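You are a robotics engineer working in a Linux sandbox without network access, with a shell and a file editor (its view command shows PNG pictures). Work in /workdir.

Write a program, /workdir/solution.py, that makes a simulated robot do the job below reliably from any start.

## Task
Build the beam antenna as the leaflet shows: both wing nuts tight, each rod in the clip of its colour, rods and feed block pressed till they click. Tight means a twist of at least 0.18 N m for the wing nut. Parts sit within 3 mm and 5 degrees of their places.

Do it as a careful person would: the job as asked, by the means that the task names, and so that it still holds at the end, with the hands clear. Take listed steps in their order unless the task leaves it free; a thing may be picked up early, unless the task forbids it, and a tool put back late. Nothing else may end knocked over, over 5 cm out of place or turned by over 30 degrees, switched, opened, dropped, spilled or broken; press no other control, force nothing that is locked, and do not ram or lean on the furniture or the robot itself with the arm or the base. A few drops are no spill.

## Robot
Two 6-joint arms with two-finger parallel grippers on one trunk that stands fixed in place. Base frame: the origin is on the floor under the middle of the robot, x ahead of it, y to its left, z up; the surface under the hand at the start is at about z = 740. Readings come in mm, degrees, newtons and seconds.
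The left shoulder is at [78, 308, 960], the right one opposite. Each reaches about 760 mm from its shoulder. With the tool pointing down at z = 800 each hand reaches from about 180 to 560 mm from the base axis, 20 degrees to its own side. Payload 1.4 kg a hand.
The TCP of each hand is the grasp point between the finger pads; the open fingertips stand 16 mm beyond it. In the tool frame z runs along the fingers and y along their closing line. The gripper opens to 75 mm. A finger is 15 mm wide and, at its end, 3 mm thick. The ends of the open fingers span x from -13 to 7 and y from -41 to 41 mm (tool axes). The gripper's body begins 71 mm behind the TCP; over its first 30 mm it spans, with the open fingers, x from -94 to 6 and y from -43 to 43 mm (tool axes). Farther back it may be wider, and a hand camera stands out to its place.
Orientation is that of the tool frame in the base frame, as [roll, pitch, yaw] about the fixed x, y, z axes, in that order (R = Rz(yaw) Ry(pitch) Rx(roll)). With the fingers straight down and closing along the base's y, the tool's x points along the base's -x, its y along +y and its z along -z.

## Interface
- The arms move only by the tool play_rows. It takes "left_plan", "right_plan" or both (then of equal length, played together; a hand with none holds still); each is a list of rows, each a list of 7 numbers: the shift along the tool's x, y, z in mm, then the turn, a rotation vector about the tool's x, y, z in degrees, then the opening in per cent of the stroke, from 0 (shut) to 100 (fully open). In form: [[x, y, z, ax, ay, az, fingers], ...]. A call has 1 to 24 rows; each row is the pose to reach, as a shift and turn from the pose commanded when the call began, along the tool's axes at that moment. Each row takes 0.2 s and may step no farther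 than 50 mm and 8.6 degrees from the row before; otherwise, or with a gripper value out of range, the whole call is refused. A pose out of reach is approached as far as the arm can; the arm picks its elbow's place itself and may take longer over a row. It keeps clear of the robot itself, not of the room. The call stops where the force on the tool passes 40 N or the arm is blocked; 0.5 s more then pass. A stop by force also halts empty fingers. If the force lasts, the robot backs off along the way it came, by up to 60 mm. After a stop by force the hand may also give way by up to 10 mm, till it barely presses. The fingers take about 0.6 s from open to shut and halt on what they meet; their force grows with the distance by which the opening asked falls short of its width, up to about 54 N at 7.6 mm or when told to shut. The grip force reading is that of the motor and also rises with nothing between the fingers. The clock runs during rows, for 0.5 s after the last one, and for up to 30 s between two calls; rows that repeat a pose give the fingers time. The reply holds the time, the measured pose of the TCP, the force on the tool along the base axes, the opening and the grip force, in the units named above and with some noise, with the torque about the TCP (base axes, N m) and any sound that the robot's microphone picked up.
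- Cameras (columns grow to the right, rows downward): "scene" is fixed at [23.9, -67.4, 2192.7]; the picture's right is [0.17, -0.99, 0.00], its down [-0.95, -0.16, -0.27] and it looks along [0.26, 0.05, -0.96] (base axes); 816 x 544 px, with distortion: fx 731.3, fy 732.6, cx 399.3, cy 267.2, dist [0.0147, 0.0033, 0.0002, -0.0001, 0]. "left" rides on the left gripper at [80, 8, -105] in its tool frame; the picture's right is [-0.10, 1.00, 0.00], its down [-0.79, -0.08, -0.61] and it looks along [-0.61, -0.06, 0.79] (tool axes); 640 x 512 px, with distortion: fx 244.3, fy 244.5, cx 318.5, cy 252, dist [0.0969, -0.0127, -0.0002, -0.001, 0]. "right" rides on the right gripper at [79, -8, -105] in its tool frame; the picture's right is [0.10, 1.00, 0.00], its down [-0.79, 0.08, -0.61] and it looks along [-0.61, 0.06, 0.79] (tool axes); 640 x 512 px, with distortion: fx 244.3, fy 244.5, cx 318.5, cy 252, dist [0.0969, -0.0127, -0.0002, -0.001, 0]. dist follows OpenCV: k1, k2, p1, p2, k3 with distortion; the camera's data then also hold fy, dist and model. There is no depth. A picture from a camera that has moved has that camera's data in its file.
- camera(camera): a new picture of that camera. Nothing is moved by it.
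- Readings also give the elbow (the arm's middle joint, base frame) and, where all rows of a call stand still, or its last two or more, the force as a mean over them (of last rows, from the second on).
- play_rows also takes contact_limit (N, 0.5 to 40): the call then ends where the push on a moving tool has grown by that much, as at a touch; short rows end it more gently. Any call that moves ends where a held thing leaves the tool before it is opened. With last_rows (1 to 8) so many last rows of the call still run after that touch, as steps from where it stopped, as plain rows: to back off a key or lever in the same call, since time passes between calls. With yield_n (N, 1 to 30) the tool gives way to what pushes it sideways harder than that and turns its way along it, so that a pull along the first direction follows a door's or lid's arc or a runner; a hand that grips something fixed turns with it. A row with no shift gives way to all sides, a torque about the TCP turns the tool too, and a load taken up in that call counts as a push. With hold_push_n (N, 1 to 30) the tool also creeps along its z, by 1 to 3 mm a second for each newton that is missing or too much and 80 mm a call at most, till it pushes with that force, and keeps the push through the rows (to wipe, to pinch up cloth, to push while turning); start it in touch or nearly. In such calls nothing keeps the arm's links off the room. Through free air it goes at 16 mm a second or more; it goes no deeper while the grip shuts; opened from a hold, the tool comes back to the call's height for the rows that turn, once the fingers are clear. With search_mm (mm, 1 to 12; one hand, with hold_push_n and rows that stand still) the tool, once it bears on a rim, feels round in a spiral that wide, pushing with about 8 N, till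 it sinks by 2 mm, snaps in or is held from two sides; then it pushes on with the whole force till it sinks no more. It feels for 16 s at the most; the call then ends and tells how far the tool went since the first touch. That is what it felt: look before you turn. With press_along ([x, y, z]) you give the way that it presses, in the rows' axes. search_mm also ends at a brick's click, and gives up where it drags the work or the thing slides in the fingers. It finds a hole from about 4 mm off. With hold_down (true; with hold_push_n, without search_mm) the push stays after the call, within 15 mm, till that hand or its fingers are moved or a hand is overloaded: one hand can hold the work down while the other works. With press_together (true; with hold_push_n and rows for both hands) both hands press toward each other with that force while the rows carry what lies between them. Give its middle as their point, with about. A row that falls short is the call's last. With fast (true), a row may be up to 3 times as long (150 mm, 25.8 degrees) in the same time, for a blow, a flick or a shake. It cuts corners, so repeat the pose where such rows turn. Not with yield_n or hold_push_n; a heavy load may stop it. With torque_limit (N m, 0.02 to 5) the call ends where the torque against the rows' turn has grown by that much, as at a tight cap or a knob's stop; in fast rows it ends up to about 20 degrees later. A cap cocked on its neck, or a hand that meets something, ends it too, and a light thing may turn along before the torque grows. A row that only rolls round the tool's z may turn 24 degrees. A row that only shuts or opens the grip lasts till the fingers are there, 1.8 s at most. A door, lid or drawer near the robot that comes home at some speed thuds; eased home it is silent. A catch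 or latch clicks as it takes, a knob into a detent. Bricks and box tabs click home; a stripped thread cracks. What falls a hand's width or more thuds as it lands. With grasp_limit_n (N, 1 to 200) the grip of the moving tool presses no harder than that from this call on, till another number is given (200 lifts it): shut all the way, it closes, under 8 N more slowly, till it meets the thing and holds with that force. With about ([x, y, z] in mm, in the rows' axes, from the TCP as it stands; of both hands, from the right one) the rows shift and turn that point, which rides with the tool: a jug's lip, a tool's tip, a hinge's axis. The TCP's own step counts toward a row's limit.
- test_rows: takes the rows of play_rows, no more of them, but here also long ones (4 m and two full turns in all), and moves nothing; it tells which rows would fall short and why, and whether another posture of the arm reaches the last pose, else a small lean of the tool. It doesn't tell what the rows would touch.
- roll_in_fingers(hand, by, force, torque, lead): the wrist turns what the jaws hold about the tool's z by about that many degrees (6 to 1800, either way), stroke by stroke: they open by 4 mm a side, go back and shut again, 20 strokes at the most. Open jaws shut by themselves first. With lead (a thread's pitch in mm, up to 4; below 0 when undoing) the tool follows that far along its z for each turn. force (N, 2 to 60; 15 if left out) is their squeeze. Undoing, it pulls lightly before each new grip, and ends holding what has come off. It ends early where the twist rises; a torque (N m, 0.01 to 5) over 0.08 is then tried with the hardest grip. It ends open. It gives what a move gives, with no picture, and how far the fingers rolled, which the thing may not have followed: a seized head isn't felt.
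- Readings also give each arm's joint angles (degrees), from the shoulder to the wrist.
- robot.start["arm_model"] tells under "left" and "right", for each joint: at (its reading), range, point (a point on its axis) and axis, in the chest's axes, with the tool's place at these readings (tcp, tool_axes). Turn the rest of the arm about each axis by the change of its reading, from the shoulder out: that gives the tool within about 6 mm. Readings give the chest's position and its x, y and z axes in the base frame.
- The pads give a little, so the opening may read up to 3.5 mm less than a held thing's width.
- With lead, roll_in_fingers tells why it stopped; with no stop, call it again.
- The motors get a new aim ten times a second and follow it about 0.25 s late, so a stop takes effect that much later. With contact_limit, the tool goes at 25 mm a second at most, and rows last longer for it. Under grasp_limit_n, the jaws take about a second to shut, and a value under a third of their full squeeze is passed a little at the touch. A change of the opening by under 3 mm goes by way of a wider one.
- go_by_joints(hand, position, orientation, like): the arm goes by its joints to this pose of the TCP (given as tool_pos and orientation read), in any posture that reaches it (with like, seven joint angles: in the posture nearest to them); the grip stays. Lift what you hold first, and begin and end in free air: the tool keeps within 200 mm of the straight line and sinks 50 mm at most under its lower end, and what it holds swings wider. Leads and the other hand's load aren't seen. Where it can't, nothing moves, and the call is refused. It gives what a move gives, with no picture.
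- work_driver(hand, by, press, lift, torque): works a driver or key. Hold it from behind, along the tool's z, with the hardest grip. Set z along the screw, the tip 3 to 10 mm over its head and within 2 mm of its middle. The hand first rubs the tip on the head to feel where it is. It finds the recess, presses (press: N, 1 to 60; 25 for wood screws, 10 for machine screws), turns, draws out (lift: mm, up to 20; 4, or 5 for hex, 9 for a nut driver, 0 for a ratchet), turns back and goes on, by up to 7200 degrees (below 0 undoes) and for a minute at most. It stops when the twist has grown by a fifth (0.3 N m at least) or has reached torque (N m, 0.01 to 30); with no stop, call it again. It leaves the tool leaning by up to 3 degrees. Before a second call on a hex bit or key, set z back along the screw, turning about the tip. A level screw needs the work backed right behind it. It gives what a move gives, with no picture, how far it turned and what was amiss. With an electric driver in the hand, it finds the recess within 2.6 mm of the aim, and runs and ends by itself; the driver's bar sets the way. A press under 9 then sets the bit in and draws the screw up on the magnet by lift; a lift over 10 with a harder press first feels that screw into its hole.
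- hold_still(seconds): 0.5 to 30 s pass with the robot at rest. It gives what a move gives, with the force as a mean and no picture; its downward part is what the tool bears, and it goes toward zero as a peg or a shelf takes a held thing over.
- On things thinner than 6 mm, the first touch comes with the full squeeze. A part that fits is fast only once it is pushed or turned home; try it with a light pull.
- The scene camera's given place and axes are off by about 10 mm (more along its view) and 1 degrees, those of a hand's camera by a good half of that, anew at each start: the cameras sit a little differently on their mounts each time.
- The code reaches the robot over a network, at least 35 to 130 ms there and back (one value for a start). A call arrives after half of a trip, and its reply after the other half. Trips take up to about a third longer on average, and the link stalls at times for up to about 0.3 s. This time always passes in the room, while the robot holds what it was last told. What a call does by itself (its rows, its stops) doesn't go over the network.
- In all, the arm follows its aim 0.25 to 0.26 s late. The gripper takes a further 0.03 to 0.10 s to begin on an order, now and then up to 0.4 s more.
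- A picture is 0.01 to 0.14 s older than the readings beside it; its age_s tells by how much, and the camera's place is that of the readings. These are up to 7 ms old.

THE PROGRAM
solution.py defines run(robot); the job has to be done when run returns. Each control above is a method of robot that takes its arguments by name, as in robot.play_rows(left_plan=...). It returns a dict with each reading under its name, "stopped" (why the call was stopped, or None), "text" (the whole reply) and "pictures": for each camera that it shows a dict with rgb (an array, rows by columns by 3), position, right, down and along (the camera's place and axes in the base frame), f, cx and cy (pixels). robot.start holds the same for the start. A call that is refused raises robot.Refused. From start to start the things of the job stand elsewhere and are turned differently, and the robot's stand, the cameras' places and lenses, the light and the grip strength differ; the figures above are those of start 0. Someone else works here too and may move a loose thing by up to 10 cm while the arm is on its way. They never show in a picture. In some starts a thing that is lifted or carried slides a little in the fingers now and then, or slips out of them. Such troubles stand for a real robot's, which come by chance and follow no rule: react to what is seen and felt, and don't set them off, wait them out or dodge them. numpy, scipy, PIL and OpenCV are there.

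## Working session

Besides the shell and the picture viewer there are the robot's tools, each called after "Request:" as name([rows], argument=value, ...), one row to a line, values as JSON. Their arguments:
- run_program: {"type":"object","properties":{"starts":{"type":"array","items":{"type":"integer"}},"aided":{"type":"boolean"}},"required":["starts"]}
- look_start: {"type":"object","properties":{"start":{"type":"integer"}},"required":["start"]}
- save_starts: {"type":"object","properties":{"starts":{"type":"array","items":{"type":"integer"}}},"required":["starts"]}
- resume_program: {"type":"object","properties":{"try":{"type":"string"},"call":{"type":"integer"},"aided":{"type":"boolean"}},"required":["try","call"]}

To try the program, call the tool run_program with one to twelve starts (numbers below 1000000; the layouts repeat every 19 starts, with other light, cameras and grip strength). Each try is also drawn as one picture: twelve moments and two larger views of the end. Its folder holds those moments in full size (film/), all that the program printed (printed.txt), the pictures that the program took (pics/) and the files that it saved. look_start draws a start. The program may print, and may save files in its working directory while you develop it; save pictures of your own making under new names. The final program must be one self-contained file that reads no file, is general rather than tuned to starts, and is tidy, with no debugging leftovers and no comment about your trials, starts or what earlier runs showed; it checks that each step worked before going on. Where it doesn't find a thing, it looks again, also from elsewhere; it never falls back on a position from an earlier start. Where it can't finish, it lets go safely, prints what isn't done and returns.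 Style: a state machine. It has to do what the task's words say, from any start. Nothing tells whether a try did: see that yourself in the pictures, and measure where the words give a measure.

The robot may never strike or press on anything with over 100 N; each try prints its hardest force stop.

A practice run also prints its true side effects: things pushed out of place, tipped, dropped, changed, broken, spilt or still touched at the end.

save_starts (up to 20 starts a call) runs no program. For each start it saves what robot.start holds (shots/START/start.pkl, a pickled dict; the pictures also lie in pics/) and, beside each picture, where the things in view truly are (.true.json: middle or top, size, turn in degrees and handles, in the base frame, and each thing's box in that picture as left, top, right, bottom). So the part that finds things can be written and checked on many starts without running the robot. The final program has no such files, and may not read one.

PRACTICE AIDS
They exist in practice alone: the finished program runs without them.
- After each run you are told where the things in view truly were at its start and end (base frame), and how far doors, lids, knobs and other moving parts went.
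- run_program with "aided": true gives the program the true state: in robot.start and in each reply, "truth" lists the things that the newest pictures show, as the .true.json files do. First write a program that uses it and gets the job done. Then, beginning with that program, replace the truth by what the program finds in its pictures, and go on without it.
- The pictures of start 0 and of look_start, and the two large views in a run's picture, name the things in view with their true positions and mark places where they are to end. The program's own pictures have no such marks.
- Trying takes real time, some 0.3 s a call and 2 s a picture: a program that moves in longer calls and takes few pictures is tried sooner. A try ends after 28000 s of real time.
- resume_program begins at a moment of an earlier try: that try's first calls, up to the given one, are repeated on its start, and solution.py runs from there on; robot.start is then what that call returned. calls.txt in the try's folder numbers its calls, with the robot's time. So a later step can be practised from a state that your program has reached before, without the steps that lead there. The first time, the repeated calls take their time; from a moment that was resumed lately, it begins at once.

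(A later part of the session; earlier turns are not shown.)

Request:
run_program(starts=[58,59,60,61,62,63,64,65,66,67])

```text
start 58: the program ran to its end; ended at 1503 s after 845 calls; force stops 0; side effects: none; picture: runs/030_start58/film.png
truly, at the start (base frame, mm): mast bracket middle [425.0, 64.0, 758.0], turned -20.0 degrees; black antenna rod middle [500.0, 208.0, 768.0], turned 0.0 degrees; white antenna rod middle [421.0, -575.0, 757.0], turned 16.0 degrees; brown antenna rod middle [723.0, 187.0, 752.0], turned -15.0 degrees; red antenna rod middle [536.0, -489.0, 762.0], turned 22.0 degrees; orange antenna rod middle [395.0, 236.0, 764.0], turned -138.0 degrees; yellow antenna rod middle [495.0, -307.0, 764.0], turned 157.0 degrees; green antenna rod middle [570.0, 208.0, 768.0], turned 0.0 degrees; blue antenna rod middle [349.0, -503.0, 752.0], turned -170.0 degrees; purple feed block middle [665.0, -422.0, 767.0], turned -3.0 degrees; wing nut middle [345.0, 29.0, 750.0], turned -36.0 degrees; wing nut middle [405.0, -354.0, 762.0], turned -174.0 degrees; antenna boom middle [560.0, -130.0, 782.0], turned -90.0 degrees; beam antenna work board middle [535.0, -130.0, 759.0], turned -90.0 degrees
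truly, at the end (base frame, mm): mast bracket middle [560.0, 57.0, 792.0], turned 89.0 degrees; black antenna rod middle [559.0, -16.0, 799.0], turned 90.0 degrees; white antenna rod middle [559.0, -68.0, 803.0], turned -89.0 degrees; brown antenna rod middle [559.0, -110.0, 799.0], turned -90.0 degrees; red antenna rod middle [559.0, -154.0, 799.0], turned -90.0 degrees; orange antenna rod middle [559.0, -200.0, 799.0], turned -90.0 degrees; yellow antenna rod middle [559.0, -248.0, 799.0], turned 90.0 degrees; green antenna rod middle [559.0, -298.0, 799.0], turned -90.0 degrees; blue antenna rod middle [559.0, -350.0, 799.0], turned 90.0 degrees; purple feed block middle [559.0, -68.0, 828.0], turned -90.0 degrees; wing nut middle [559.0, 28.0, 801.0], turned 63.0 degrees; wing nut middle [559.0, 86.0, 801.0], turned 45.0 degrees; teal t-shirt middle [479.0, 485.0, 778.0], its own corners (two of the hem, then the upper outer ends) [[488.0, 607.0, 746.0], [469.0, 459.0, 745.0], [536.0, 479.0, 745.0], [503.0, 523.0, 750.0]], the middle of its top edge [505.0, 527.0, 770.0], 18% lying open; laundry basket middle [475.0, 490.0, 780.0], turned -90.0 degrees
The antenna is built.
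cpu 108 MB 202 541:L white 595:L feed 603:L feed

start 59: the program ran to its end; ended at 1332 s after 761 calls; force stops 0; side effects: none; picture: runs/030_start59/film.png
truly, at the start (base frame, mm): mast bracket middle [430.0, -113.0, 758.0], turned -107.0 degrees; black antenna rod middle [450.0, 158.0, 768.0], turned 0.0 degrees; white antenna rod middle [329.0, -516.0, 768.0], turned 14.0 degrees; brown antenna rod middle [545.0, 150.0, 764.0], turned -6.0 degrees; red antenna rod middle [449.0, -585.0, 764.0], turned 164.0 degrees; orange antenna rod middle [697.0, 145.0, 750.0], turned 133.0 degrees; yellow antenna rod middle [637.0, -187.0, 764.0], turned 179.0 degrees; green antenna rod middle [330.0, 185.0, 764.0], turned 153.0 degrees; blue antenna rod middle [393.0, -375.0, 764.0], turned -88.0 degrees; purple feed block middle [558.0, -491.0, 762.0], turned 133.0 degrees; wing nut middle [559.0, -173.0, 762.0], turned -52.0 degrees; wing nut middle [514.0, -461.0, 762.0], turned 36.0 degrees; antenna boom middle [510.0, -180.0, 782.0], turned -90.0 degrees; beam antenna work board middle [485.0, -180.0, 759.0], turned -90.0 degrees
truly, at the end (base frame, mm): mast bracket middle [509.0, 10.0, 792.0], turned -90.0 degrees; black antenna rod middle [510.0, -64.0, 799.0], turned -90.0 degrees; red antenna rod middle [510.0, -202.0, 799.0], turned -90.0 degrees; orange antenna rod middle [510.0, -248.0, 799.0], turned 90.0 degrees; yellow antenna rod middle [510.0, -296.0, 799.0], turned 89.0 degrees; green antenna rod middle [510.0, -346.0, 799.0], turned 90.0 degrees; blue antenna rod middle [510.0, -398.0, 799.0], turned -90.0 degrees; wing nut middle [510.0, -20.0, 801.0], turned 13.0 degrees; wing nut middle [510.0, 38.0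, 801.0], turned 175.0 degrees; teal t-shirt middle [429.0, 435.0, 778.0], its own corners (two of the hem, then the upper outer ends) [[438.0, 557.0, 746.0], [419.0, 409.0, 745.0], [486.0, 429.0, 745.0], [453.0, 473.0, 750.0]], the middle of its top edge [455.0, 478.0, 770.0], 18% lying open; laundry basket middle [425.0, 440.0, 780.0], turned -90.0 degrees; antenna boom middle [510.0, -180.0, 782.0], turned -90.0 degrees; beam antenna work board middle [485.0, -180.0, 759.0], turned -90.0 degrees
The antenna is built.
cpu 94 MB 191 280:L nut 2

start 60: the program ran to its end; ended at 1171 s after 637 calls; force stops 0; side effects: none; picture: runs/030_start60/film.png
truly, at the start (base frame, mm): mast bracket middle [382.0, -5.0, 758.0], turned 64.0 degrees; black antenna rod middle [400.0, 258.0, 768.0], turned 0.0 degrees; white antenna rod middle [627.0, -375.0, 756.0], turned 144.0 degrees; brown antenna rod middle [559.0, 118.0, 764.0], turned -172.0 degrees; red antenna rod middle [356.0, -522.0, 754.0], turned 13.0 degrees; orange antenna rod middle [334.0, 234.0, 765.0], turned 25.0 degrees; yellow antenna rod middle [303.0, -344.0, 764.0], turned -174.0 degrees; green antenna rod middle [518.0, 281.0, 764.0], turned -118.0 degrees; blue antenna rod middle [401.0, -284.0, 764.0], turned -4.0 degrees; purple feed block middle [359.0, -401.0, 767.0], turned -123.0 degrees; wing nut middle [233.0, -329.0, 750.0], turned -115.0 degrees; wing nut middle [401.0, 95.0, 762.0], turned -47.0 degrees; teal t-shirt middle [379.0, 535.0, 778.0], its own corners (two of the hem, then the upper outer ends) [[388.0, 657.0, 746.0], [369.0, 509.0, 745.0], [436.0, 529.0, 745.0], [403.0, 573.0, 750.0]], the middle of its top edge [405.0, 578.0, 770.0], 18%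 lying open; laundry basket middle [375.0, 540.0, 780.0], turned -90.0 degrees; antenna boom middle [460.0, -80.0, 782.0], turned -90.0 degrees; beam antenna work board middle [435.0, -80.0, 759.0], turned -90.0 degrees
truly, at the end (base frame, mm): mast bracket middle [460.0, 110.0, 792.0], turned 90.0 degrees; black antenna rod middle [460.0, 38.0, 799.0], turned -90.0 degrees; white antenna rod middle [460.0, -14.0, 803.0], turned 90.0 degrees; brown antenna rod middle [460.0, -56.0, 799.0], turned -90.0 degrees; red antenna rod middle [460.0, -100.0, 799.0], turned 90.0 degrees; orange antenna rod middle [459.0, -146.0, 799.0], turned -90.0 degrees; yellow antenna rod middle [459.0, -194.0, 799.0], turned -90.0 degrees; green antenna rod middle [459.0, -244.0, 799.0], turned -90.0 degrees; blue antenna rod middle [459.0, -296.0, 799.0], turned 90.0 degrees; purple feed block middle [460.0, -14.0, 828.0], turned -90.0 degrees; wing nut middle [460.0, 82.0, 801.0], turned 3.0 degrees; wing nut middle [460.0, 140.0, 801.0], turned 89.0 degrees; teal t-shirt middle [379.0, 535.0, 778.0], its own corners (two of the hem, then the upper outer ends) [[388.0, 657.0, 746.0], [369.0, 509.0, 745.0], [436.0, 529.0, 745.0], [403.0, 573.0, 750.0]], the middle of its top edge [405.0, 578.0, 770.0], 18% lying open; laundry basket middle [375.0, 540.0, 780.0], turned -90.0 degrees; folded teal t-shirt middle [638.0, 469.0, 771.0], turned -89.0 degrees; folded teal t-shirt middle [635.0, 472.0, 750.0], turned -91.0 degrees
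The antenna is built.
cpu 71 MB 179 33:L bracket

start 61: the program ran to its end; ended at 1441 s after 816 calls; force stops 0; side effects: none; picture: runs/030_start61/film.png
truly, at the start (base frame, mm): mast bracket middle [370.0, 168.0, 758.0], turned -128.0 degrees; black antenna rod middle [500.0, 308.0, 768.0], turned 0.0 degrees; white antenna rod middle [530.0, -361.0, 768.0], turned 134.0 degrees; brown antenna rod middle [627.0, 182.0, 764.0], turned -165.0 degrees; red antenna rod middle [376.0, -302.0, 764.0], turned -7.0 degrees; orange antenna rod middle [401.0, 295.0, 764.0], turned 24.0 degrees; yellow antenna rod middle [669.0, -395.0, 764.0], turned 146.0 degrees; green antenna rod middle [464.0, 116.0, 764.0], turned -169.0 degrees; blue antenna rod middle [467.0, -112.0, 764.0], turned 156.0 degrees; purple feed block middle [388.0, -408.0, 767.0], turned 100.0 degrees; wing nut middle [595.0, 13.0, 762.0], turned 115.0 degrees; wing nut middle [373.0, 11.0, 762.0], turned -115.0 degrees; teal t-shirt middle [479.0, 585.0, 778.0], its own corners (two of the hem, then the upper outer ends) [[488.0, 707.0, 746.0], [469.0, 559.0, 745.0], [536.0, 579.0, 745.0], [503.0, 623.0, 750.0]], the middle of its top edge [505.0, 627.0, 770.0], 18% lying open; laundry basket middle [475.0, 590.0, 780.0], turned -90.0 degrees; antenna boom middle [560.0, -30.0, 782.0], turned -90.0 degrees; beam antenna work board middle [535.0, -30.0, 759.0], turned -90.0 degrees
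truly, at the end (base frame, mm): mast bracket middle [560.0, 156.0, 792.0], turned -89.0 degrees; black antenna rod middle [560.0, 84.0, 799.0], turned 90.0 degrees; white antenna rod middle [560.0, 32.0, 803.0], turned 89.0 degrees; brown antenna rod middle [560.0, -10.0, 799.0], turned -90.0 degrees; red antenna rod middle [559.0, -54.0, 799.0], turned -90.0 degrees; orange antenna rod middle [559.0, -100.0, 799.0], turned 90.0 degrees; yellow antenna rod middle [559.0, -148.0, 799.0], turned 89.0 degrees; green antenna rod middle [559.0, -198.0, 799.0], turned -90.0 degrees; blue antenna rod middle [559.0, -250.0, 799.0], turned 90.0 degrees; purple feed block middle [560.0, 32.0, 828.0], turned 88.0 degrees; wing nut middle [560.0, 128.0, 801.0], turned -69.0 degrees; wing nut middle [560.0, 186.0, 801.0], turned -11.0 degrees; teal t-shirt middle [479.0, 585.0, 778.0], its own corners (two of the hem, then the upper outer ends) [[488.0, 707.0, 746.0], [469.0, 559.0, 745.0], [536.0, 579.0, 745.0], [503.0, 623.0, 750.0]], the middle of its top edge [505.0, 627.0, 770.0], 18% lying open; laundry basket middle [475.0, 590.0, 780.0], turned -90.0 degrees
The antenna is built.
cpu 117 MB 203

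start 62: the program ran to its end; ended at 1172 s after 654 calls; force stops 0; side effects: none; picture: runs/030_start62/film.png
truly, at the start (base frame, mm): mast bracket middle [305.0, 102.0, 758.0], turned 139.0 degrees; black antenna rod middle [580.0, 237.0, 764.0], turned -180.0 degrees; white antenna rod middle [356.0, -390.0, 768.0], turned -174.0 degrees; brown antenna rod middle [516.0, 320.0, 764.0], turned -4.0 degrees; red antenna rod middle [453.0, -386.0, 764.0], turned -8.0 degrees; orange antenna rod middle [347.0, 267.0, 764.0], turned -71.0 degrees; yellow antenna rod middle [613.0, -256.0, 762.0], turned 114.0 degrees; green antenna rod middle [470.0, 358.0, 768.0], turned 0.0 degrees; blue antenna rod middle [273.0, -219.0, 764.0], turned 174.0 degrees; purple feed block middle [244.0, -347.0, 755.0], turned 133.0 degrees; wing nut middle [524.0, -124.0, 762.0], turned 13.0 degrees; wing nut middle [403.0, 96.0, 762.0], turned 151.0 degrees; teal t-shirt middle [379.0, 635.0, 778.0], its own corners (two of the hem, then the upper outer ends) [[388.0, 757.0, 746.0], [369.0, 609.0, 745.0], [436.0, 629.0, 745.0], [403.0, 673.0, 750.0]], the middle of its top edge [405.0, 678.0, 770.0], 18% lying open; antenna boom middle [460.0, 20.0, 782.0], turned -90.0 degrees; laundry basket middle [375.0, 640.0, 780.0], turned -90.0 degrees; beam antenna work board middle [435.0, 20.0, 759.0], turned -90.0 degrees
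truly, at the end (base frame, mm): mast bracket middle [460.0, 211.0, 792.0], turned -90.0 degrees; black antenna rod middle [461.0, 138.0, 799.0], turned 90.0 degrees; white antenna rod middle [461.0, 86.0, 803.0], turned -90.0 degrees; brown antenna rod middle [461.0, 44.0, 799.0], turned 90.0 degrees; red antenna rod middle [460.0, 0.0, 799.0], turned 90.0 degrees; orange antenna rod middle [460.0, -46.0, 799.0], turned -90.0 degrees; yellow antenna rod middle [460.0, -94.0, 799.0], turned -90.0 degrees; green antenna rod middle [460.0, -144.0, 799.0], turned 90.0 degrees; blue antenna rod middle [460.0, -196.0, 799.0], turned 90.0 degrees; purple feed block middle [461.0, 86.0, 828.0], turned 90.0 degrees; wing nut middle [461.0, 182.0, 801.0], turned -146.0 degrees; wing nut middle [461.0, 240.0, 801.0], turned 8.0 degrees; teal t-shirt middle [379.0, 635.0, 778.0], its own corners (two of the hem, then the upper outer ends) [[388.0, 757.0, 746.0], [369.0, 609.0, 745.0], [436.0, 629.0, 745.0], [403.0, 673.0, 750.0]], the middle of its top edge [405.0, 678.0, 770.0], 18% lying open; laundry basket middle [375.0, 640.0, 780.0], turned -90.0 degrees; folded teal t-shirt middle [638.0, 569.0, 771.0], turned -89.0 degrees
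The antenna is built.
cpu 70 MB 195 517:L yellow

start 63: the program ran to its end; ended at 1248 s after 675 calls; force stops 0; side effects: none; picture: runs/030_start63/film.png
truly, at the start (base frame, mm): mast bracket middle [612.0, 226.0, 758.0], turned 67.0 degrees; black antenna rod middle [404.0, 534.0, 764.0], turned -169.0 degrees; white antenna rod middle [363.0, 136.0, 768.0], turned 94.0 degrees; brown antenna rod middle [559.0, 540.0, 764.0], turned -110.0 degrees; red antenna rod middle [551.0, -230.0, 750.0], turned 86.0 degrees; orange antenna rod middle [376.0, 421.0, 764.0], turned -79.0 degrees; yellow antenna rod middle [593.0, 58.0, 764.0], turned 143.0 degrees; green antenna rod middle [292.0, 547.0, 752.0], turned -177.0 degrees; blue antenna rod middle [461.0, -77.0, 764.0], turned -2.0 degrees; purple feed block middle [297.0, 236.0, 755.0], turned 22.0 degrees; wing nut middle [632.0, 340.0, 762.0], turned 75.0 degrees; wing nut middle [550.0, 311.0, 762.0], turned -139.0 degrees; antenna boom middle [510.0, 220.0, 782.0], turned -90.0 degrees; beam antenna work board middle [485.0, 220.0, 759.0], turned -90.0 degrees
truly, at the end (base frame, mm): mast bracket middle [510.0, 410.0, 792.0], turned 90.0 degrees; black antenna rod middle [510.0, 338.0, 799.0], turned 90.0 degrees; white antenna rod middle [510.0, 286.0, 803.0], turned 90.0 degrees; brown antenna rod middle [510.0, 244.0, 799.0], turned -90.0 degrees; red antenna rod middle [510.0, 200.0, 799.0], turned -90.0 degrees; orange antenna rod middle [510.0, 154.0, 799.0], turned 90.0 degrees; yellow antenna rod middle [509.0, 106.0, 799.0], turned 88.0 degrees; green antenna rod middle [509.0, 56.0, 799.0], turned 90.0 degrees; blue antenna rod middle [509.0, 4.0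, 799.0], turned -90.0 degrees; purple feed block middle [510.0, 286.0, 828.0], turned 89.0 degrees; wing nut middle [510.0, 382.0, 801.0], turned -115.0 degrees; wing nut middle [511.0, 440.0, 801.0], turned 92.0 degrees; antenna boom middle [510.0, 222.0, 782.0], turned -90.0 degrees; beam antenna work board middle [485.0, 220.0, 759.0], turned -90.0 degrees
The antenna is built.
cpu 177 MB 203 483:L red

start 64: the program ran to its end; ended at 1320 s after 704 calls; force stops 0; side effects: none; picture: runs/030_start64/film.png
truly, at the start (base frame, mm): mast bracket middle [375.0, 170.0, 758.0], turned 25.0 degrees; black antenna rod middle [406.0, 340.0, 762.0], turned -149.0 degrees; white antenna rod middle [272.0, -197.0, 768.0], turned 173.0 degrees; brown antenna rod middle [579.0, 302.0, 762.0], turned 162.0 degrees; red antenna rod middle [516.0, -293.0, 764.0], turned 88.0 degrees; orange antenna rod middle [275.0, 240.0, 764.0], turned 168.0 degrees; yellow antenna rod middle [596.0, -398.0, 764.0], turned 158.0 degrees; green antenna rod middle [470.0, 308.0, 768.0], turned 0.0 degrees; blue antenna rod middle [352.0, -445.0, 764.0], turned -22.0 degrees; purple feed block middle [580.0, -214.0, 767.0], turned -144.0 degrees; wing nut middle [329.0, 71.0, 762.0], turned -135.0 degrees; wing nut middle [412.0, -87.0, 762.0], turned 149.0 degrees; antenna boom middle [460.0, -30.0, 782.0], turned -90.0 degrees; beam antenna work board middle [435.0, -30.0, 759.0], turned -90.0 degrees
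truly, at the end (base frame, mm): mast bracket middle [462.0, 160.0, 792.0], turned 90.0 degrees; black antenna rod middle [461.0, 86.0, 799.0], turned -90.0 degrees; white antenna rod middle [460.0, 34.0, 803.0], turned 90.0 degrees; brown antenna rod middle [460.0, -8.0, 799.0], turned -90.0 degrees; red antenna rod middle [460.0, -52.0, 799.0], turned 90.0 degrees; orange antenna rod middle [460.0, -98.0, 799.0], turned 90.0 degrees; yellow antenna rod middle [460.0, -146.0, 799.0], turned -91.0 degrees; green antenna rod middle [459.0, -196.0, 799.0], turned -90.0 degrees; blue antenna rod middle [459.0, -248.0, 799.0], turned -90.0 degrees; purple feed block middle [460.0, 34.0, 828.0], turned -90.0 degrees; wing nut middle [461.0, 188.0, 801.0], turned -7.0 degrees; wing nut middle [461.0, 130.0, 801.0], turned -132.0 degrees; teal t-shirt middle [379.0, 585.0, 778.0], its own corners (two of the hem, then the upper outer ends) [[388.0, 707.0, 746.0], [369.0, 559.0, 745.0], [436.0, 579.0, 745.0], [403.0, 623.0, 750.0]], the middle of its top edge [405.0, 628.0, 770.0], 18% lying open; laundry basket middle [375.0, 590.0, 780.0], turned -90.0 degrees; folded teal t-shirt middle [638.0, 519.0, 771.0], turned -89.0 degrees; folded teal t-shirt middle [635.0, 522.0, 750.0], turned -91.0 degrees
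The antenna is built.
cpu 139 MB 203

start 65: the program ran to its end; ended at 1244 s after 694 calls; force stops 0; side effects: none; picture: runs/030_start65/film.png
truly, at the start (base frame, mm): mast bracket middle [368.0, 6.0, 758.0], turned 79.0 degrees; black antenna rod middle [400.0, 208.0, 768.0], turned 0.0 degrees; white antenna rod middle [252.0, -332.0, 756.0], turned 175.0 degrees; brown antenna rod middle [581.0, 266.0, 764.0], turned -89.0 degrees; red antenna rod middle [587.0, -486.0, 764.0], turned 170.0 degrees; orange antenna rod middle [296.0, 168.0, 764.0], turned 20.0 degrees; yellow antenna rod middle [385.0, -552.0, 764.0], turned 95.0 degrees; green antenna rod middle [434.0, 189.0, 762.0], turned -170.0 degrees; blue antenna rod middle [415.0, -434.0, 762.0], turned 25.0 degrees; purple feed block middle [287.0, -450.0, 767.0], turned -165.0 degrees; wing nut middle [528.0, -113.0, 762.0], turned 44.0 degrees; wing nut middle [246.0, -78.0, 750.0], turned 15.0 degrees; antenna boom middle [460.0, -130.0, 782.0], turned -90.0 degrees; beam antenna work board middle [435.0, -130.0, 759.0], turned -90.0 degrees
truly, at the end (base frame, mm): mast bracket middle [461.0, 61.0, 792.0], turned 90.0 degrees; black antenna rod middle [460.0, -12.0, 799.0], turned 90.0 degrees; white antenna rod middle [460.0, -64.0, 803.0], turned 90.0 degrees; brown antenna rod middle [460.0, -106.0, 799.0], turned -90.0 degrees; red antenna rod middle [460.0, -150.0, 799.0], turned -90.0 degrees; orange antenna rod middle [460.0, -196.0, 799.0], turned 90.0 degrees; yellow antenna rod middle [460.0, -244.0, 799.0], turned 90.0 degrees; green antenna rod middle [460.0, -294.0, 799.0], turned 90.0 degrees; blue antenna rod middle [459.0, -346.0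, 799.0], turned 90.0 degrees; purple feed block middle [460.0, -64.0, 828.0], turned -90.0 degrees; wing nut middle [461.0, 90.0, 801.0], turned -179.0 degrees; wing nut middle [460.0, 32.0, 801.0], turned -140.0 degrees; laundry basket middle [375.0, 490.0, 780.0], turned -90.0 degrees; antenna boom middle [460.0, -128.0, 782.0], turned -90.0 degrees; folded teal t-shirt middle [638.0, 419.0, 771.0], turned -89.0 degrees; beam antenna work board middle [435.0, -130.0, 759.0], turned -90.0 degrees
The antenna is built.
cpu 95 MB 198 586:L green

start 66: the program ran to its end; ended at 1280 s after 746 calls; force stops 0; side effects: none; picture: runs/030_start66/film.png
truly, at the start (base frame, mm): mast bracket middle [399.0, 230.0, 758.0], turned 2.0 degrees; black antenna rod middle [407.0, 381.0, 763.0], turned 176.0 degrees; white antenna rod middle [372.0, -188.0, 768.0], turned -76.0 degrees; brown antenna rod middle [608.0, 274.0, 764.0], turned 17.0 degrees; red antenna rod middle [644.0, -341.0, 764.0], turned -170.0 degrees; orange antenna rod middle [290.0, 173.0, 750.0], turned 178.0 degrees; yellow antenna rod middle [463.0, -372.0, 764.0], turned 9.0 degrees; green antenna rod middle [587.0, 391.0, 764.0], turned -79.0 degrees; blue antenna rod middle [569.0, -127.0, 764.0], turned -21.0 degrees; purple feed block middle [341.0, -392.0, 767.0], turned -34.0 degrees; wing nut middle [629.0, 78.0, 762.0], turned -37.0 degrees; wing nut middle [446.0, 168.0, 762.0], turned 71.0 degrees; teal t-shirt middle [429.0, 635.0, 778.0], its own corners (two of the hem, then the upper outer ends) [[438.0, 757.0, 746.0], [419.0, 609.0, 745.0], [486.0, 629.0, 745.0], [453.0, 673.0, 750.0]], the middle of its top edge [455.0, 678.0, 770.0], 18% lying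 open; laundry basket middle [425.0, 640.0, 780.0], turned -90.0 degrees; antenna boom middle [510.0, 20.0, 782.0], turned -90.0 degrees; beam antenna work board middle [485.0, 20.0, 759.0], turned -90.0 degrees
truly, at the end (base frame, mm): mast bracket middle [509.0, 211.0, 792.0], turned 90.0 degrees; black antenna rod middle [510.0, 138.0, 799.0], turned 90.0 degrees; white antenna rod middle [510.0, 86.0, 803.0], turned -90.0 degrees; brown antenna rod middle [510.0, 44.0, 799.0], turned -90.0 degrees; red antenna rod middle [510.0, 0.0, 799.0], turned -90.0 degrees; orange antenna rod middle [509.0, -46.0, 799.0], turned 90.0 degrees; yellow antenna rod middle [509.0, -94.0, 799.0], turned 90.0 degrees; green antenna rod middle [509.0, -144.0, 799.0], turned -90.0 degrees; blue antenna rod middle [509.0, -196.0, 799.0], turned -90.0 degrees; purple feed block middle [510.0, 86.0, 828.0], turned 91.0 degrees; wing nut middle [510.0, 240.0, 801.0], turned -75.0 degrees; wing nut middle [510.0, 182.0, 801.0], turned 124.0 degrees; teal t-shirt middle [430.0, 635.0, 778.0], its own corners (two of the hem, then the upper outer ends) [[438.0, 757.0, 746.0], [419.0, 608.0, 745.0], [487.0, 629.0, 745.0], [453.0, 673.0, 750.0]], the middle of its top edge [455.0, 677.0, 770.0], 18% lying open; laundry basket middle [426.0, 639.0, 780.0], turned -90.0 degrees
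The antenna is built.
cpu 91 MB 206 612:T the right arm stopped: stopped in row 1 (right han 614:L blue

start 67: the program ran to its end; ended at 1469 s after 862 calls; force stops 0; side effects: none; picture: runs/030_start67/film.png
truly, at the start (base frame, mm): mast bracket middle [371.0, -109.0, 758.0], turned 4.0 degrees; black antenna rod middle [552.0, 261.0, 764.0], turned 9.0 degrees; white antenna rod middle [639.0, -366.0, 750.0], turned -160.0 degrees; brown antenna rod middle [291.0, 365.0, 762.0], turned 21.0 degrees; red antenna rod middle [616.0, -243.0, 754.0], turned 84.0 degrees; orange antenna rod middle [346.0, 197.0, 764.0], turned -81.0 degrees; yellow antenna rod middle [241.0, -275.0, 750.0], turned -174.0 degrees; green antenna rod middle [459.0, 413.0, 764.0], turned 92.0 degrees; blue antenna rod middle [339.0, -214.0, 764.0], turned 156.0 degrees; purple feed block middle [503.0, -135.0, 767.0], turned -23.0 degrees; wing nut middle [249.0, 83.0, 745.0], turned 121.0 degrees; wing nut middle [515.0, -54.0, 762.0], turned -94.0 degrees; antenna boom middle [460.0, 20.0, 782.0], turned -90.0 degrees; beam antenna work board middle [435.0, 20.0, 759.0], turned -90.0 degrees
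truly, at the end (base frame, mm): mast bracket middle [460.0, 207.0, 792.0], turned 90.0 degrees; black antenna rod middle [460.0, 135.0, 799.0], turned -90.0 degrees; white antenna rod middle [460.0, 83.0, 803.0], turned 90.0 degrees; brown antenna rod middle [460.0, 41.0, 799.0], turned 90.0 degrees; red antenna rod middle [460.0, -3.0, 799.0], turned 90.0 degrees; orange antenna rod middle [460.0, -49.0, 799.0], turned -90.0 degrees; yellow antenna rod middle [460.0, -97.0, 799.0], turned 90.0 degrees; green antenna rod middle [459.0, -147.0, 799.0], turned 90.0 degrees; blue antenna rod middle [459.0, -199.0, 799.0], turned 90.0 degrees; purple feed block middle [460.0, 83.0, 828.0], turned -90.0 degrees; wing nut middle [460.0, 179.0, 801.0], turned 20.0 degrees; wing nut middle [460.0, 237.0, 801.0], turned -57.0 degrees; laundry basket middle [375.0, 640.0, 780.0], turned -90.0 degrees; folded teal t-shirt middle [638.0, 569.0, 771.0], turned -89.0 degrees
The antenna is built.
cpu 114 MB 203 553:L feed 613:T the left arm stopped: stopped in row 10 (left hand 613:L brown
```

View /workdir/runs/030_start59/film.png

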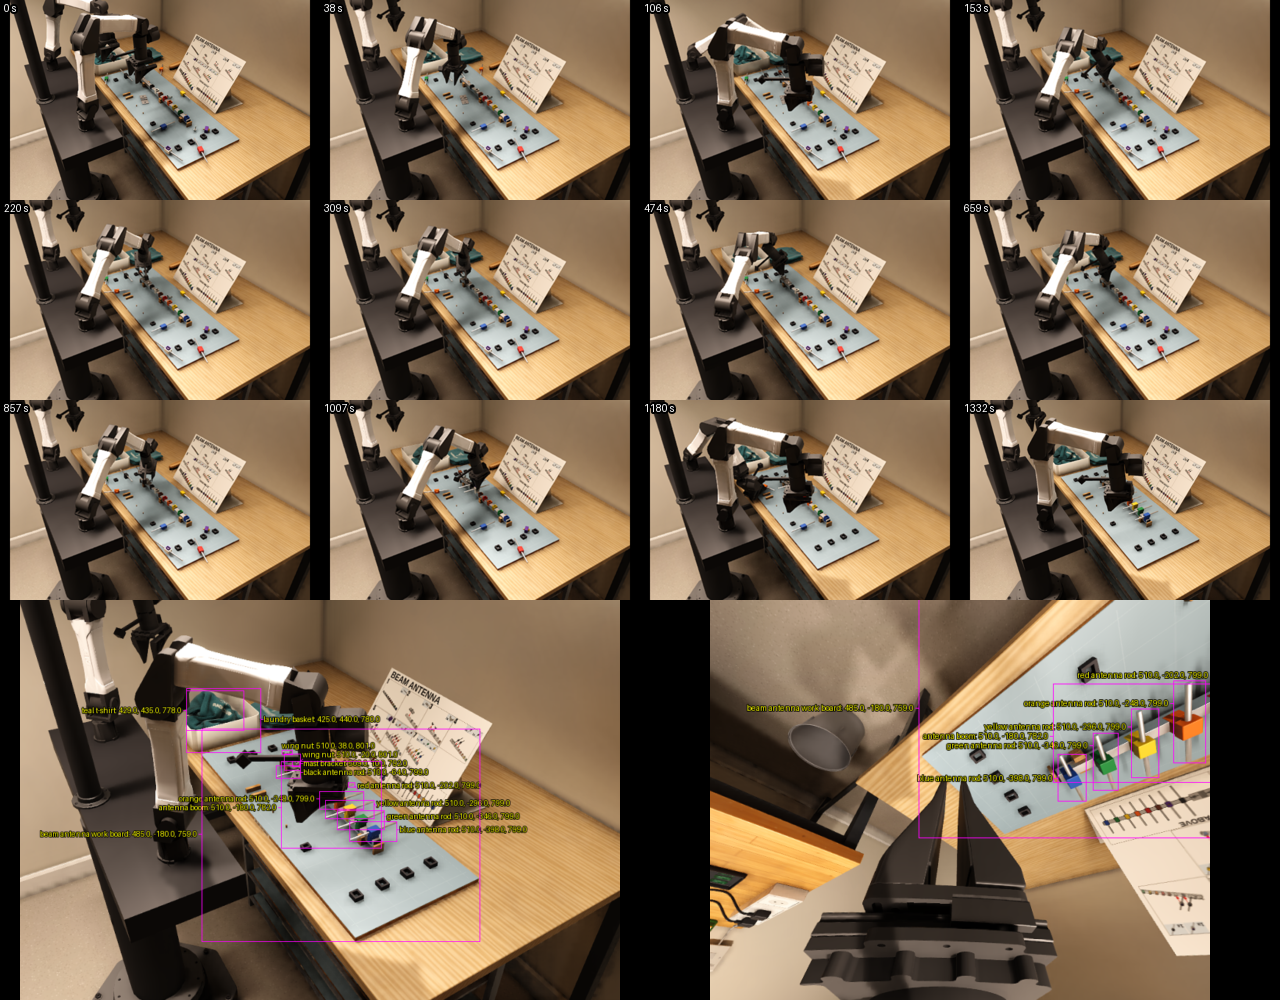

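```bash
cd /workdir; for s in 58 59 60 61 62 63 64 65 66 67; do echo "--- $s"; grep -v " look " runs/030_start$s/log.txt | grep -B5 -A6 -E "LOST|TROUBLE" | cut -c1-165 | grep -v "== SEEK" ; done | head -230
```

```text
--- 58
[538 1013.0]    offset black 0.77 [ 0.44 -0.66  0.42  0.13 -0.37 -0.4 ]
[538 1013.0] == CHOOSE  cpu 60
[538 1013.0]    plan white 0.59 right 20 32.0 False 36.26
[538 1013.0] == PICK white cpu 60
[541 1020.0]    follow white 0.06 0.26 [-0.26 -0.02 -0.14 -0.43 -0.42  0.42] [-10.17  -1.83   1.08   3.18   1.99  -1.88]
[541 1020.0]    LOST white [-134.59 -442.8   742.13]
[545 1027.6]    seen white 0.62 0.2 [-152.29 -448.26  753.83] 80.18
[545 1027.6] == CHOOSE  cpu 66
[545 1027.6]    plan white 3.27 right 6 16.0 False 0.15
[545 1027.6] == PICK white cpu 66
--
[592 1103.8]    offset white 0.78 [-0.39  0.17  1.48  0.03  0.1   1.22]
[592 1103.8] == CHOOSE  cpu 70
[592 1103.8]    plan feed 1.2 right 30 42.0 False 40.0
[592 1103.8] == PICK feed cpu 71
[595 1111.2]    follow feed 0.11 0.29 [ 0.17 -0.83  0.01  0.02 -0.    0.24] [ 7.99 -0.58  0.39  0.92 -0.49  2.92]
[595 1111.2]    LOST feed [ 105.91 -292.16  752.  ]
[599 1117.8]    seen feed 0.6 0.15 [ 106.38 -239.45  766.89] 34.09
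[599 1117.8] == CHOOSE  cpu 75
[599 1117.8]    plan feed 0.88 right 30 42.0 False 21.37
[599 1117.8] == PICK feed cpu 75
[603 1130.5]    follow feed 0.33 0.42 [-0.05  0.68 -0.22  0.12  0.72  0.35] [-0.72  0.23 -0.86 -0.09  4.31  1.8 ]
[603 1130.5]    LOST feed [ 106.25 -248.03  754.21]
[607 1139.8]    seen feed 0.52 0.04 [ 107.44 -239.16  765.89] 85.94
[615 1155.6]    seen feed 0.71 0.31 [ 106.87 -239.15  766.97] 36.13
[615 1155.6] == CHOOSE  cpu 88
[615 1155.6]    plan feed 3.7 right 20 32.0 False 23.9
--- 59
[276 548.9]    nut 0.68 790.04 [ 1.11 -0.38  0.08  0.05  0.02  3.41]
[276 548.9] == CHOOSE  cpu 60
[276 548.9]    plan nut 2 0.71 right 31.6 43.6 False 20.0
[276 548.9] == PICK nut 2 cpu 61
[280 554.8]    follow nut 2 0.08 0.17 [-0.46  0.45 -0.01  0.01 -0.    0.01] [-4.26  1.46 -0.07 -0.27 -0.72  8.85]
[280 554.8]    LOST nut 2 [ 49.34   7.   752.  ]
[284 561.7]    seen nut 2 0.7 0.17 [ 54.68 -73.13 761.54] 0.91
[284 561.7] == CHOOSE  cpu 62
[284 561.7]    plan nut 2 0.52 right 31.6 43.6 False 30.0
[284 561.7] == PICK nut 2 cpu 62
--- 60
[28 51.3] == CHOOSE  cpu 28
[28 51.3]    plan bracket 0.02 left 18.5 30.5 False 0.0
[28 51.3] == PICK bracket cpu 28
[33 81.2]    follow bracket 0.04 0.15 [-0.26 -0.59  0.01  0.02 -0.03 -0.53] [ 3.46 -9.01  0.13 -0.82  0.26  4.16]
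[33 81.2]    LOST bracket [-77.86  75.07 752.  ]
[37 88.5]    seen bracket 0.72 0.19 [-83.21  15.33 757.91] 0.61
[37 88.5] == CHOOSE  cpu 30
[37 88.5]    plan bracket 0.16 left 18.5 30.5 False 20.0
[37 88.5] == PICK bracket cpu 30
--- 61
--- 62
[512 948.3]    offset orange 0.79 [ 0.48 -0.12  1.03 -0.36  0.11  0.11]
[512 948.3] == CHOOSE  cpu 54
[512 948.3]    plan yellow 0.81 right 20 32.0 False 32.23
[512 948.3] == PICK yellow cpu 55
[517 960.2]    follow yellow 0.23 0.42 [-0.63  0.85 -0.11  0.12  0.06  0.99] [5.15 6.55 2.33 2.47 2.8  1.51]
[517 960.2]    LOST yellow [ 148.84 -275.51  750.76]
[521 967.3]    seen yellow 0.68 0.15 [ 161.85 -285.81  751.6 ] 87.38
[521 967.3] == CHOOSE  cpu 56
[521 967.3]    plan yellow 3.74 right 6 16.0 False 22.38
[521 967.3] == PICK yellow cpu 56
--- 63
[476 930.3]    follow red 0.6 0.61 [-0.2  -1.85 -0.01  0.1  -0.08 -0.91] [-0.08 -1.81 -0.17  0.24 -0.45 -0.87]
[476 930.3] == CHOOSE  cpu 145
[476 930.3]    plan red 0.04 left 20 32.0 False 9.87
[476 930.3] == PICK red cpu 146
[483 947.8]    follow red 0.02 0.1 [-0.04  0.04  0.   -0.01  0.01 -0.14] [ 7.71 -8.09 -0.06  0.49 -0.11 14.02]
[483 947.8]    LOST red [-156.58 -268.79  751.99]
[487 956.0]    seen red 0.61 0.08 [-132.51 -303.76  762.33] 1.86
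[487 956.0] == CHOOSE  cpu 151
[487 956.0]    plan red 0.06 left 20 32.0 False 10.0
[487 956.0] == PICK red cpu 151
--- 64
--- 65
[583 1065.7]    offset yellow 0.76 [ 0.3   0.05  0.12  0.62 -0.16  0.08]
[583 1065.7] == CHOOSE  cpu 83
[583 1065.7]    plan green 2.34 right 28 40.0 False 50.0
[583 1065.7] == PICK green cpu 84
[586 1072.6]    follow green 0.26 0.32 [-0.3   0.04 -0.06 -0.31 -0.09  1.19] [ 4.52  1.6   0.28  0.71  0.01 -8.77]
[586 1072.6]    LOST green [-14.21 322.   761.4 ]
[593 1088.2]    seen green 0.63 0.19 [-17.9  361.65 761.63] 93.73
[593 1088.2] == CHOOSE  cpu 85
[593 1088.2]    plan green 2.54 left 28 40.0 False 50.0
[593 1088.2] == PICK green cpu 86
--- 66
[609 1080.3]    lift out 1 [ 0.  0. 26.]
[610 1082.3] == CARRY blue cpu 78
[611 1082.3]    load 0.14 0.62 0.0 [-0.02  0.06  0.01 -0.07 -0.03  0.04] [ 5.7  -0.41 26.64  1.84  1.05 -1.03]
[611 1082.3]    destination 1.23 False [-113.7  -229.36  752.  ]
[611 1082.3]    lift out 1 [ 0.  0. 26.]
[612 1084.3]    TROUBLE the right arm stopped: stopped in row 1 (right hand): the held thing left the tool; the commanded pose is now the measured one
[612 1084.3] == RECOVER blue cpu 79
[614 1087.6]    LOST blue [  55.84 -153.81  803.69]
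[619 1096.0]    seen blue 0.62 0.2 [  56.32 -147.85  763.94] 6.36
[619 1096.0] == CHOOSE  cpu 80
[619 1096.0]    plan blue 1.41 right 20 32.0 True 23.9
[619 1096.0] == PICK blue cpu 81
--- 67
[546 987.4]    destination 1.06 False [-174.98  -83.67  752.  ]
[547 991.0] == PUT_DOWN feed cpu 81
[548 991.0]    load 0.67 0.7 28.9 [-0.08  0.13  0.06 -0.07  0.12 -0.07] [-0.22  0.21  0.72  0.1   1.27 -0.03]
[550 994.2]    put [-0.7  -1.22 -0.47 -0.05  0.35 -0.26] [0.5 0.3 3.7]
[553 997.8]    follow feed 0.23 0.37 [-1.6   1.12 -0.   -0.03 -0.04 -0.31] [ 9.52  6.69  0.16  0.37  0.42 -1.33]
[553 997.8]    LOST feed [-175.86  -84.9   751.55]
[557 1004.7]    seen feed 0.73 0.16 [-161.44  -77.5   761.26] 89.35
[557 1004.7] == CHOOSE  cpu 83
[557 1004.7]    plan feed 1.86 left 30 42.0 False 40.0
[557 1004.7] == PICK feed cpu 83
--
[610 1092.8]    grip 26.5 0.45 0.81 [ 1.05  0.29  0.29 -0.28  0.58  0.45] [ 1.84 -5.98  0.12  0.12 -1.12 -0.68]
[610 1092.8]    lift out 1 [ 0.  0. 26.]
[611 1095.2] == CARRY brown cpu 91
[612 1095.2]    load 0.8 0.81 26.5 [ 0.08 -0.04  0.06 -0.03  0.42  0.01] [ 0.36 -0.06  0.22 -0.03  1.58  0.03]
[612 1095.2]    destination 1.71 False [-86.87 267.57 752.  ]
[613 1098.0]    TROUBLE the left arm stopped: stopped in row 10 (left hand): the held thing left the tool; the commanded pose is now the measured one
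[613 1098.0] == RECOVER brown cpu 91
[613 1098.0]    LOST brown [-89.21  55.51 882.08]
[618 1105.3]    seen brown 0.69 0.11 [-89.23 -67.15 763.34] 179.2
[618 1105.3] == CHOOSE  cpu 92
[618 1105.3]    plan brown 6.04 left 28 40.0 False 50.79
[618 1105.3] == PICK brown cpu 95
```

```bash
cd /workdir && tail -32 runs/030_start59/log.txt | cut -c1-150; ls runs/030_start59/pics | tail -8; for s in 58 59 60 61 62 63 64 65 66 67; do f=runs/030_start$s/log.txt; echo "$s picks $(grep -c '== PICK' $f) grips $(grep -c '  grip ' $f) carry $(grep -c '== CARRY' $f) put $(grep -c '== PUT_DOWN' $f) insert $(grep -c '== INSERT' $f) press $(grep -c '== PRESS' $f) startnut $(grep -c '== START_NUT' $f) started $(grep -c ' started ' $f) tighten $(grep -c '== TIGHTEN' $f) turned $(grep -c ' turned ' $f) wring $(grep -c ' wring ' $f) survey $(grep -c '== SURVEY' $f) inspect $(grep -c '== INSPECT' $f) maxtap $(grep ' tap ' $f | awk '{print $4}' | sort -n | tail -1) lift $(grep -c 'lift out' $f) aside $(grep 'lift out' $f | grep -vc 'lift out 1 ')"; done
```

```text
[741 1301.7]    load 0.78 0.79 19.0 [-0.04 -0.    0.06  0.06  0.06 -0.01] [-0.69  0.05  0.98  0.03 -0.63  0.01]
[741 1301.7]    destination -0.38 True [  -0.84 -217.57  785.83]
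[742 1304.7] == INSERT blue cpu 91
[743 1304.7]    look right 0.72 [ 0.03 -0.03 -0.28 -0.03  0.02 -0.12] boom [0.19 0.57 0.06]
[743 1304.7]    load 0.74 0.76 19.0 [ 0.01  0.02  0.05 -0.09  0.01 -0.01] [-1.58  0.11  2.2  -0.15 -0.54  0.02]
[745 1306.6]    look right 0.72 [-0.07 -0.14  0.04 -0.08  0.01 -0.14] boom [0.04 0.43 0.08]
[745 1306.6]    load 0.7 0.73 19.0 [ 0.01  0.02  0.06 -0.03  0.03  0.  ] [-1.67  0.1   2.37 -0.06 -0.46  0.02]
[747 1309.0]    look right 0.7 [ 0.09  0.67 -0.14 -0.15  0.02 -0.07] boom [0.24 0.52 0.07]
[747 1309.0]    tap 1 [ 0.78 -0.16  0.  ] [-0.  0.] [ 0.02  0.8   0.76 -0.12  0.43  0.11] [0.6 0.2 0.6] True
[747 1309.0] == PRESS blue cpu 91
[748 1310.3]    press 5 [-0.28  0.32  0.67 -0.14  0.09  0.09] [ 0.9 -0.6  6.1] True
[752 1314.6]    look right 0.72 [-0.13 -0.04  0.23 -0.    0.01 -0.06] boom [0.43 1.07 0.  ]
[752 1314.6]    offset blue 0.72 [ 0.22  0.14  0.26 -0.26 -0.04  0.05]
[752 1314.6] == CHOOSE  cpu 92
[752 1314.6] == INSPECT blue cpu 92
[754 1317.6]    look right 0.74 [ 0.11  0.05  0.22  0.04 -0.03 -0.04] boom [ 0.41  0.6  -0.03]
[754 1317.6]    offset blue 0.68 [ 0.23  0.28  0.15 -0.92 -0.25  0.06]
[754 1317.6]    offset green 0.69 [ 0.32 -0.48  0.21 -0.79  0.41 -0.2 ]
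[754 1317.6]    offset yellow 0.72 [-0.65  0.69 -0.26 -0.44 -0.63 -0.76]
[756 1320.7]    look right 0.67 [-0.02  0.19 -0.15  0.02  0.   -0.02] boom [-0.04  0.51  0.06]
[756 1320.7]    offset orange 0.7 [ 0.41 -0.73 -0.39  1.83  0.23  0.02]
[756 1320.7]    offset red 0.69 [ 0.41 -0.03 -0.03 -0.11 -0.14 -0.21]
[756 1320.7]    offset brown 0.7 [-0.54  0.4   0.34 -0.35 -0.35 -0.06]
[758 1323.7]    look right 0.71 [-0.05  0.03 -0.2   0.05  0.01  0.05] boom [0.   0.39 0.02]
[758 1323.7]    offset feed 0.78 [0.42 0.36 0.26 0.62 0.32 0.76]
[758 1323.7]    offset white 0.58 [0.01 0.06 0.57 0.3  0.53 0.34]
[758 1323.7]    offset black 0.65 [ 0.67 -0.18  0.11 -0.02 -0.83 -0.4 ]
[758 1323.7]    offset nut 2 0.79 [ 0.02 -0.04 -0.62  0.38 -0.53  0.44]
[758 1323.7]    offset bracket 0.7 [-1.06  0.5   0.03 -0.37 -0.68 -0.31]
[760 1326.9]    look right 0.73 [-0.18 -0.3  -0.   -0.01  0.1   0.11] boom [-0.32  0.29  0.05]
[760 1326.9]    offset nut 1 0.76 [ 0.16 -0.17  0.39  0.04  0.07  1.59]
[760 1326.9] == FINISH blue cpu 94
811_right.json
811_right.png
813_right.json
813_right.png
815_right.json
815_right.png
817_right.json
817_right.png
58 picks 21 grips 18 carry 18 put 6 insert 10 press 10 startnut 3 started 2 tighten 46 turned 46 wring 7 survey 1 inspect 1 maxtap 2 lift 25 aside 0
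59 picks 16 grips 15 carry 16 put 3 insert 11 press 10 startnut 3 started 2 tighten 47 turned 47 wring 7 survey 1 inspect 1 maxtap 2 lift 19 aside 0
60 picks 19 grips 16 carry 15 put 3 insert 11 press 10 startnut 2 started 2 tighten 23 turned 23 wring 7 survey 1 inspect 1 maxtap 2 lift 22 aside 0
61 picks 17 grips 17 carry 17 put 5 insert 11 press 10 startnut 2 started 2 tighten 46 turned 46 wring 9 survey 1 inspect 1 maxtap 2 lift 23 aside 0
62 picks 17 grips 16 carry 18 put 6 insert 12 press 10 startnut 2 started 2 tighten 22 turned 22 wring 8 survey 1 inspect 1 maxtap 2 lift 23 aside 0
63 picks 18 grips 16 carry 16 put 4 insert 11 press 10 startnut 2 started 2 tighten 22 turned 22 wring 6 survey 1 inspect 1 maxtap 2 lift 21 aside 0
64 picks 18 grips 18 carry 16 put 4 insert 10 press 10 startnut 2 started 2 tighten 23 turned 23 wring 13 survey 1 inspect 1 maxtap 1 lift 19 aside 0
65 picks 17 grips 16 carry 16 put 4 insert 13 press 10 startnut 3 started 2 tighten 25 turned 25 wring 22 survey 1 inspect 1 maxtap 2 lift 23 aside 0
66 picks 21 grips 20 carry 20 put 7 insert 10 press 10 startnut 2 started 2 tighten 24 turned 24 wring 9 survey 1 inspect 1 maxtap 1 lift 23 aside 1
67 picks 27 grips 23 carry 23 put 10 insert 10 press 10 startnut 8 started 2 tighten 23 turned 23 wring 7 survey 1 inspect 1 maxtap 7 lift 30 aside 0
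```

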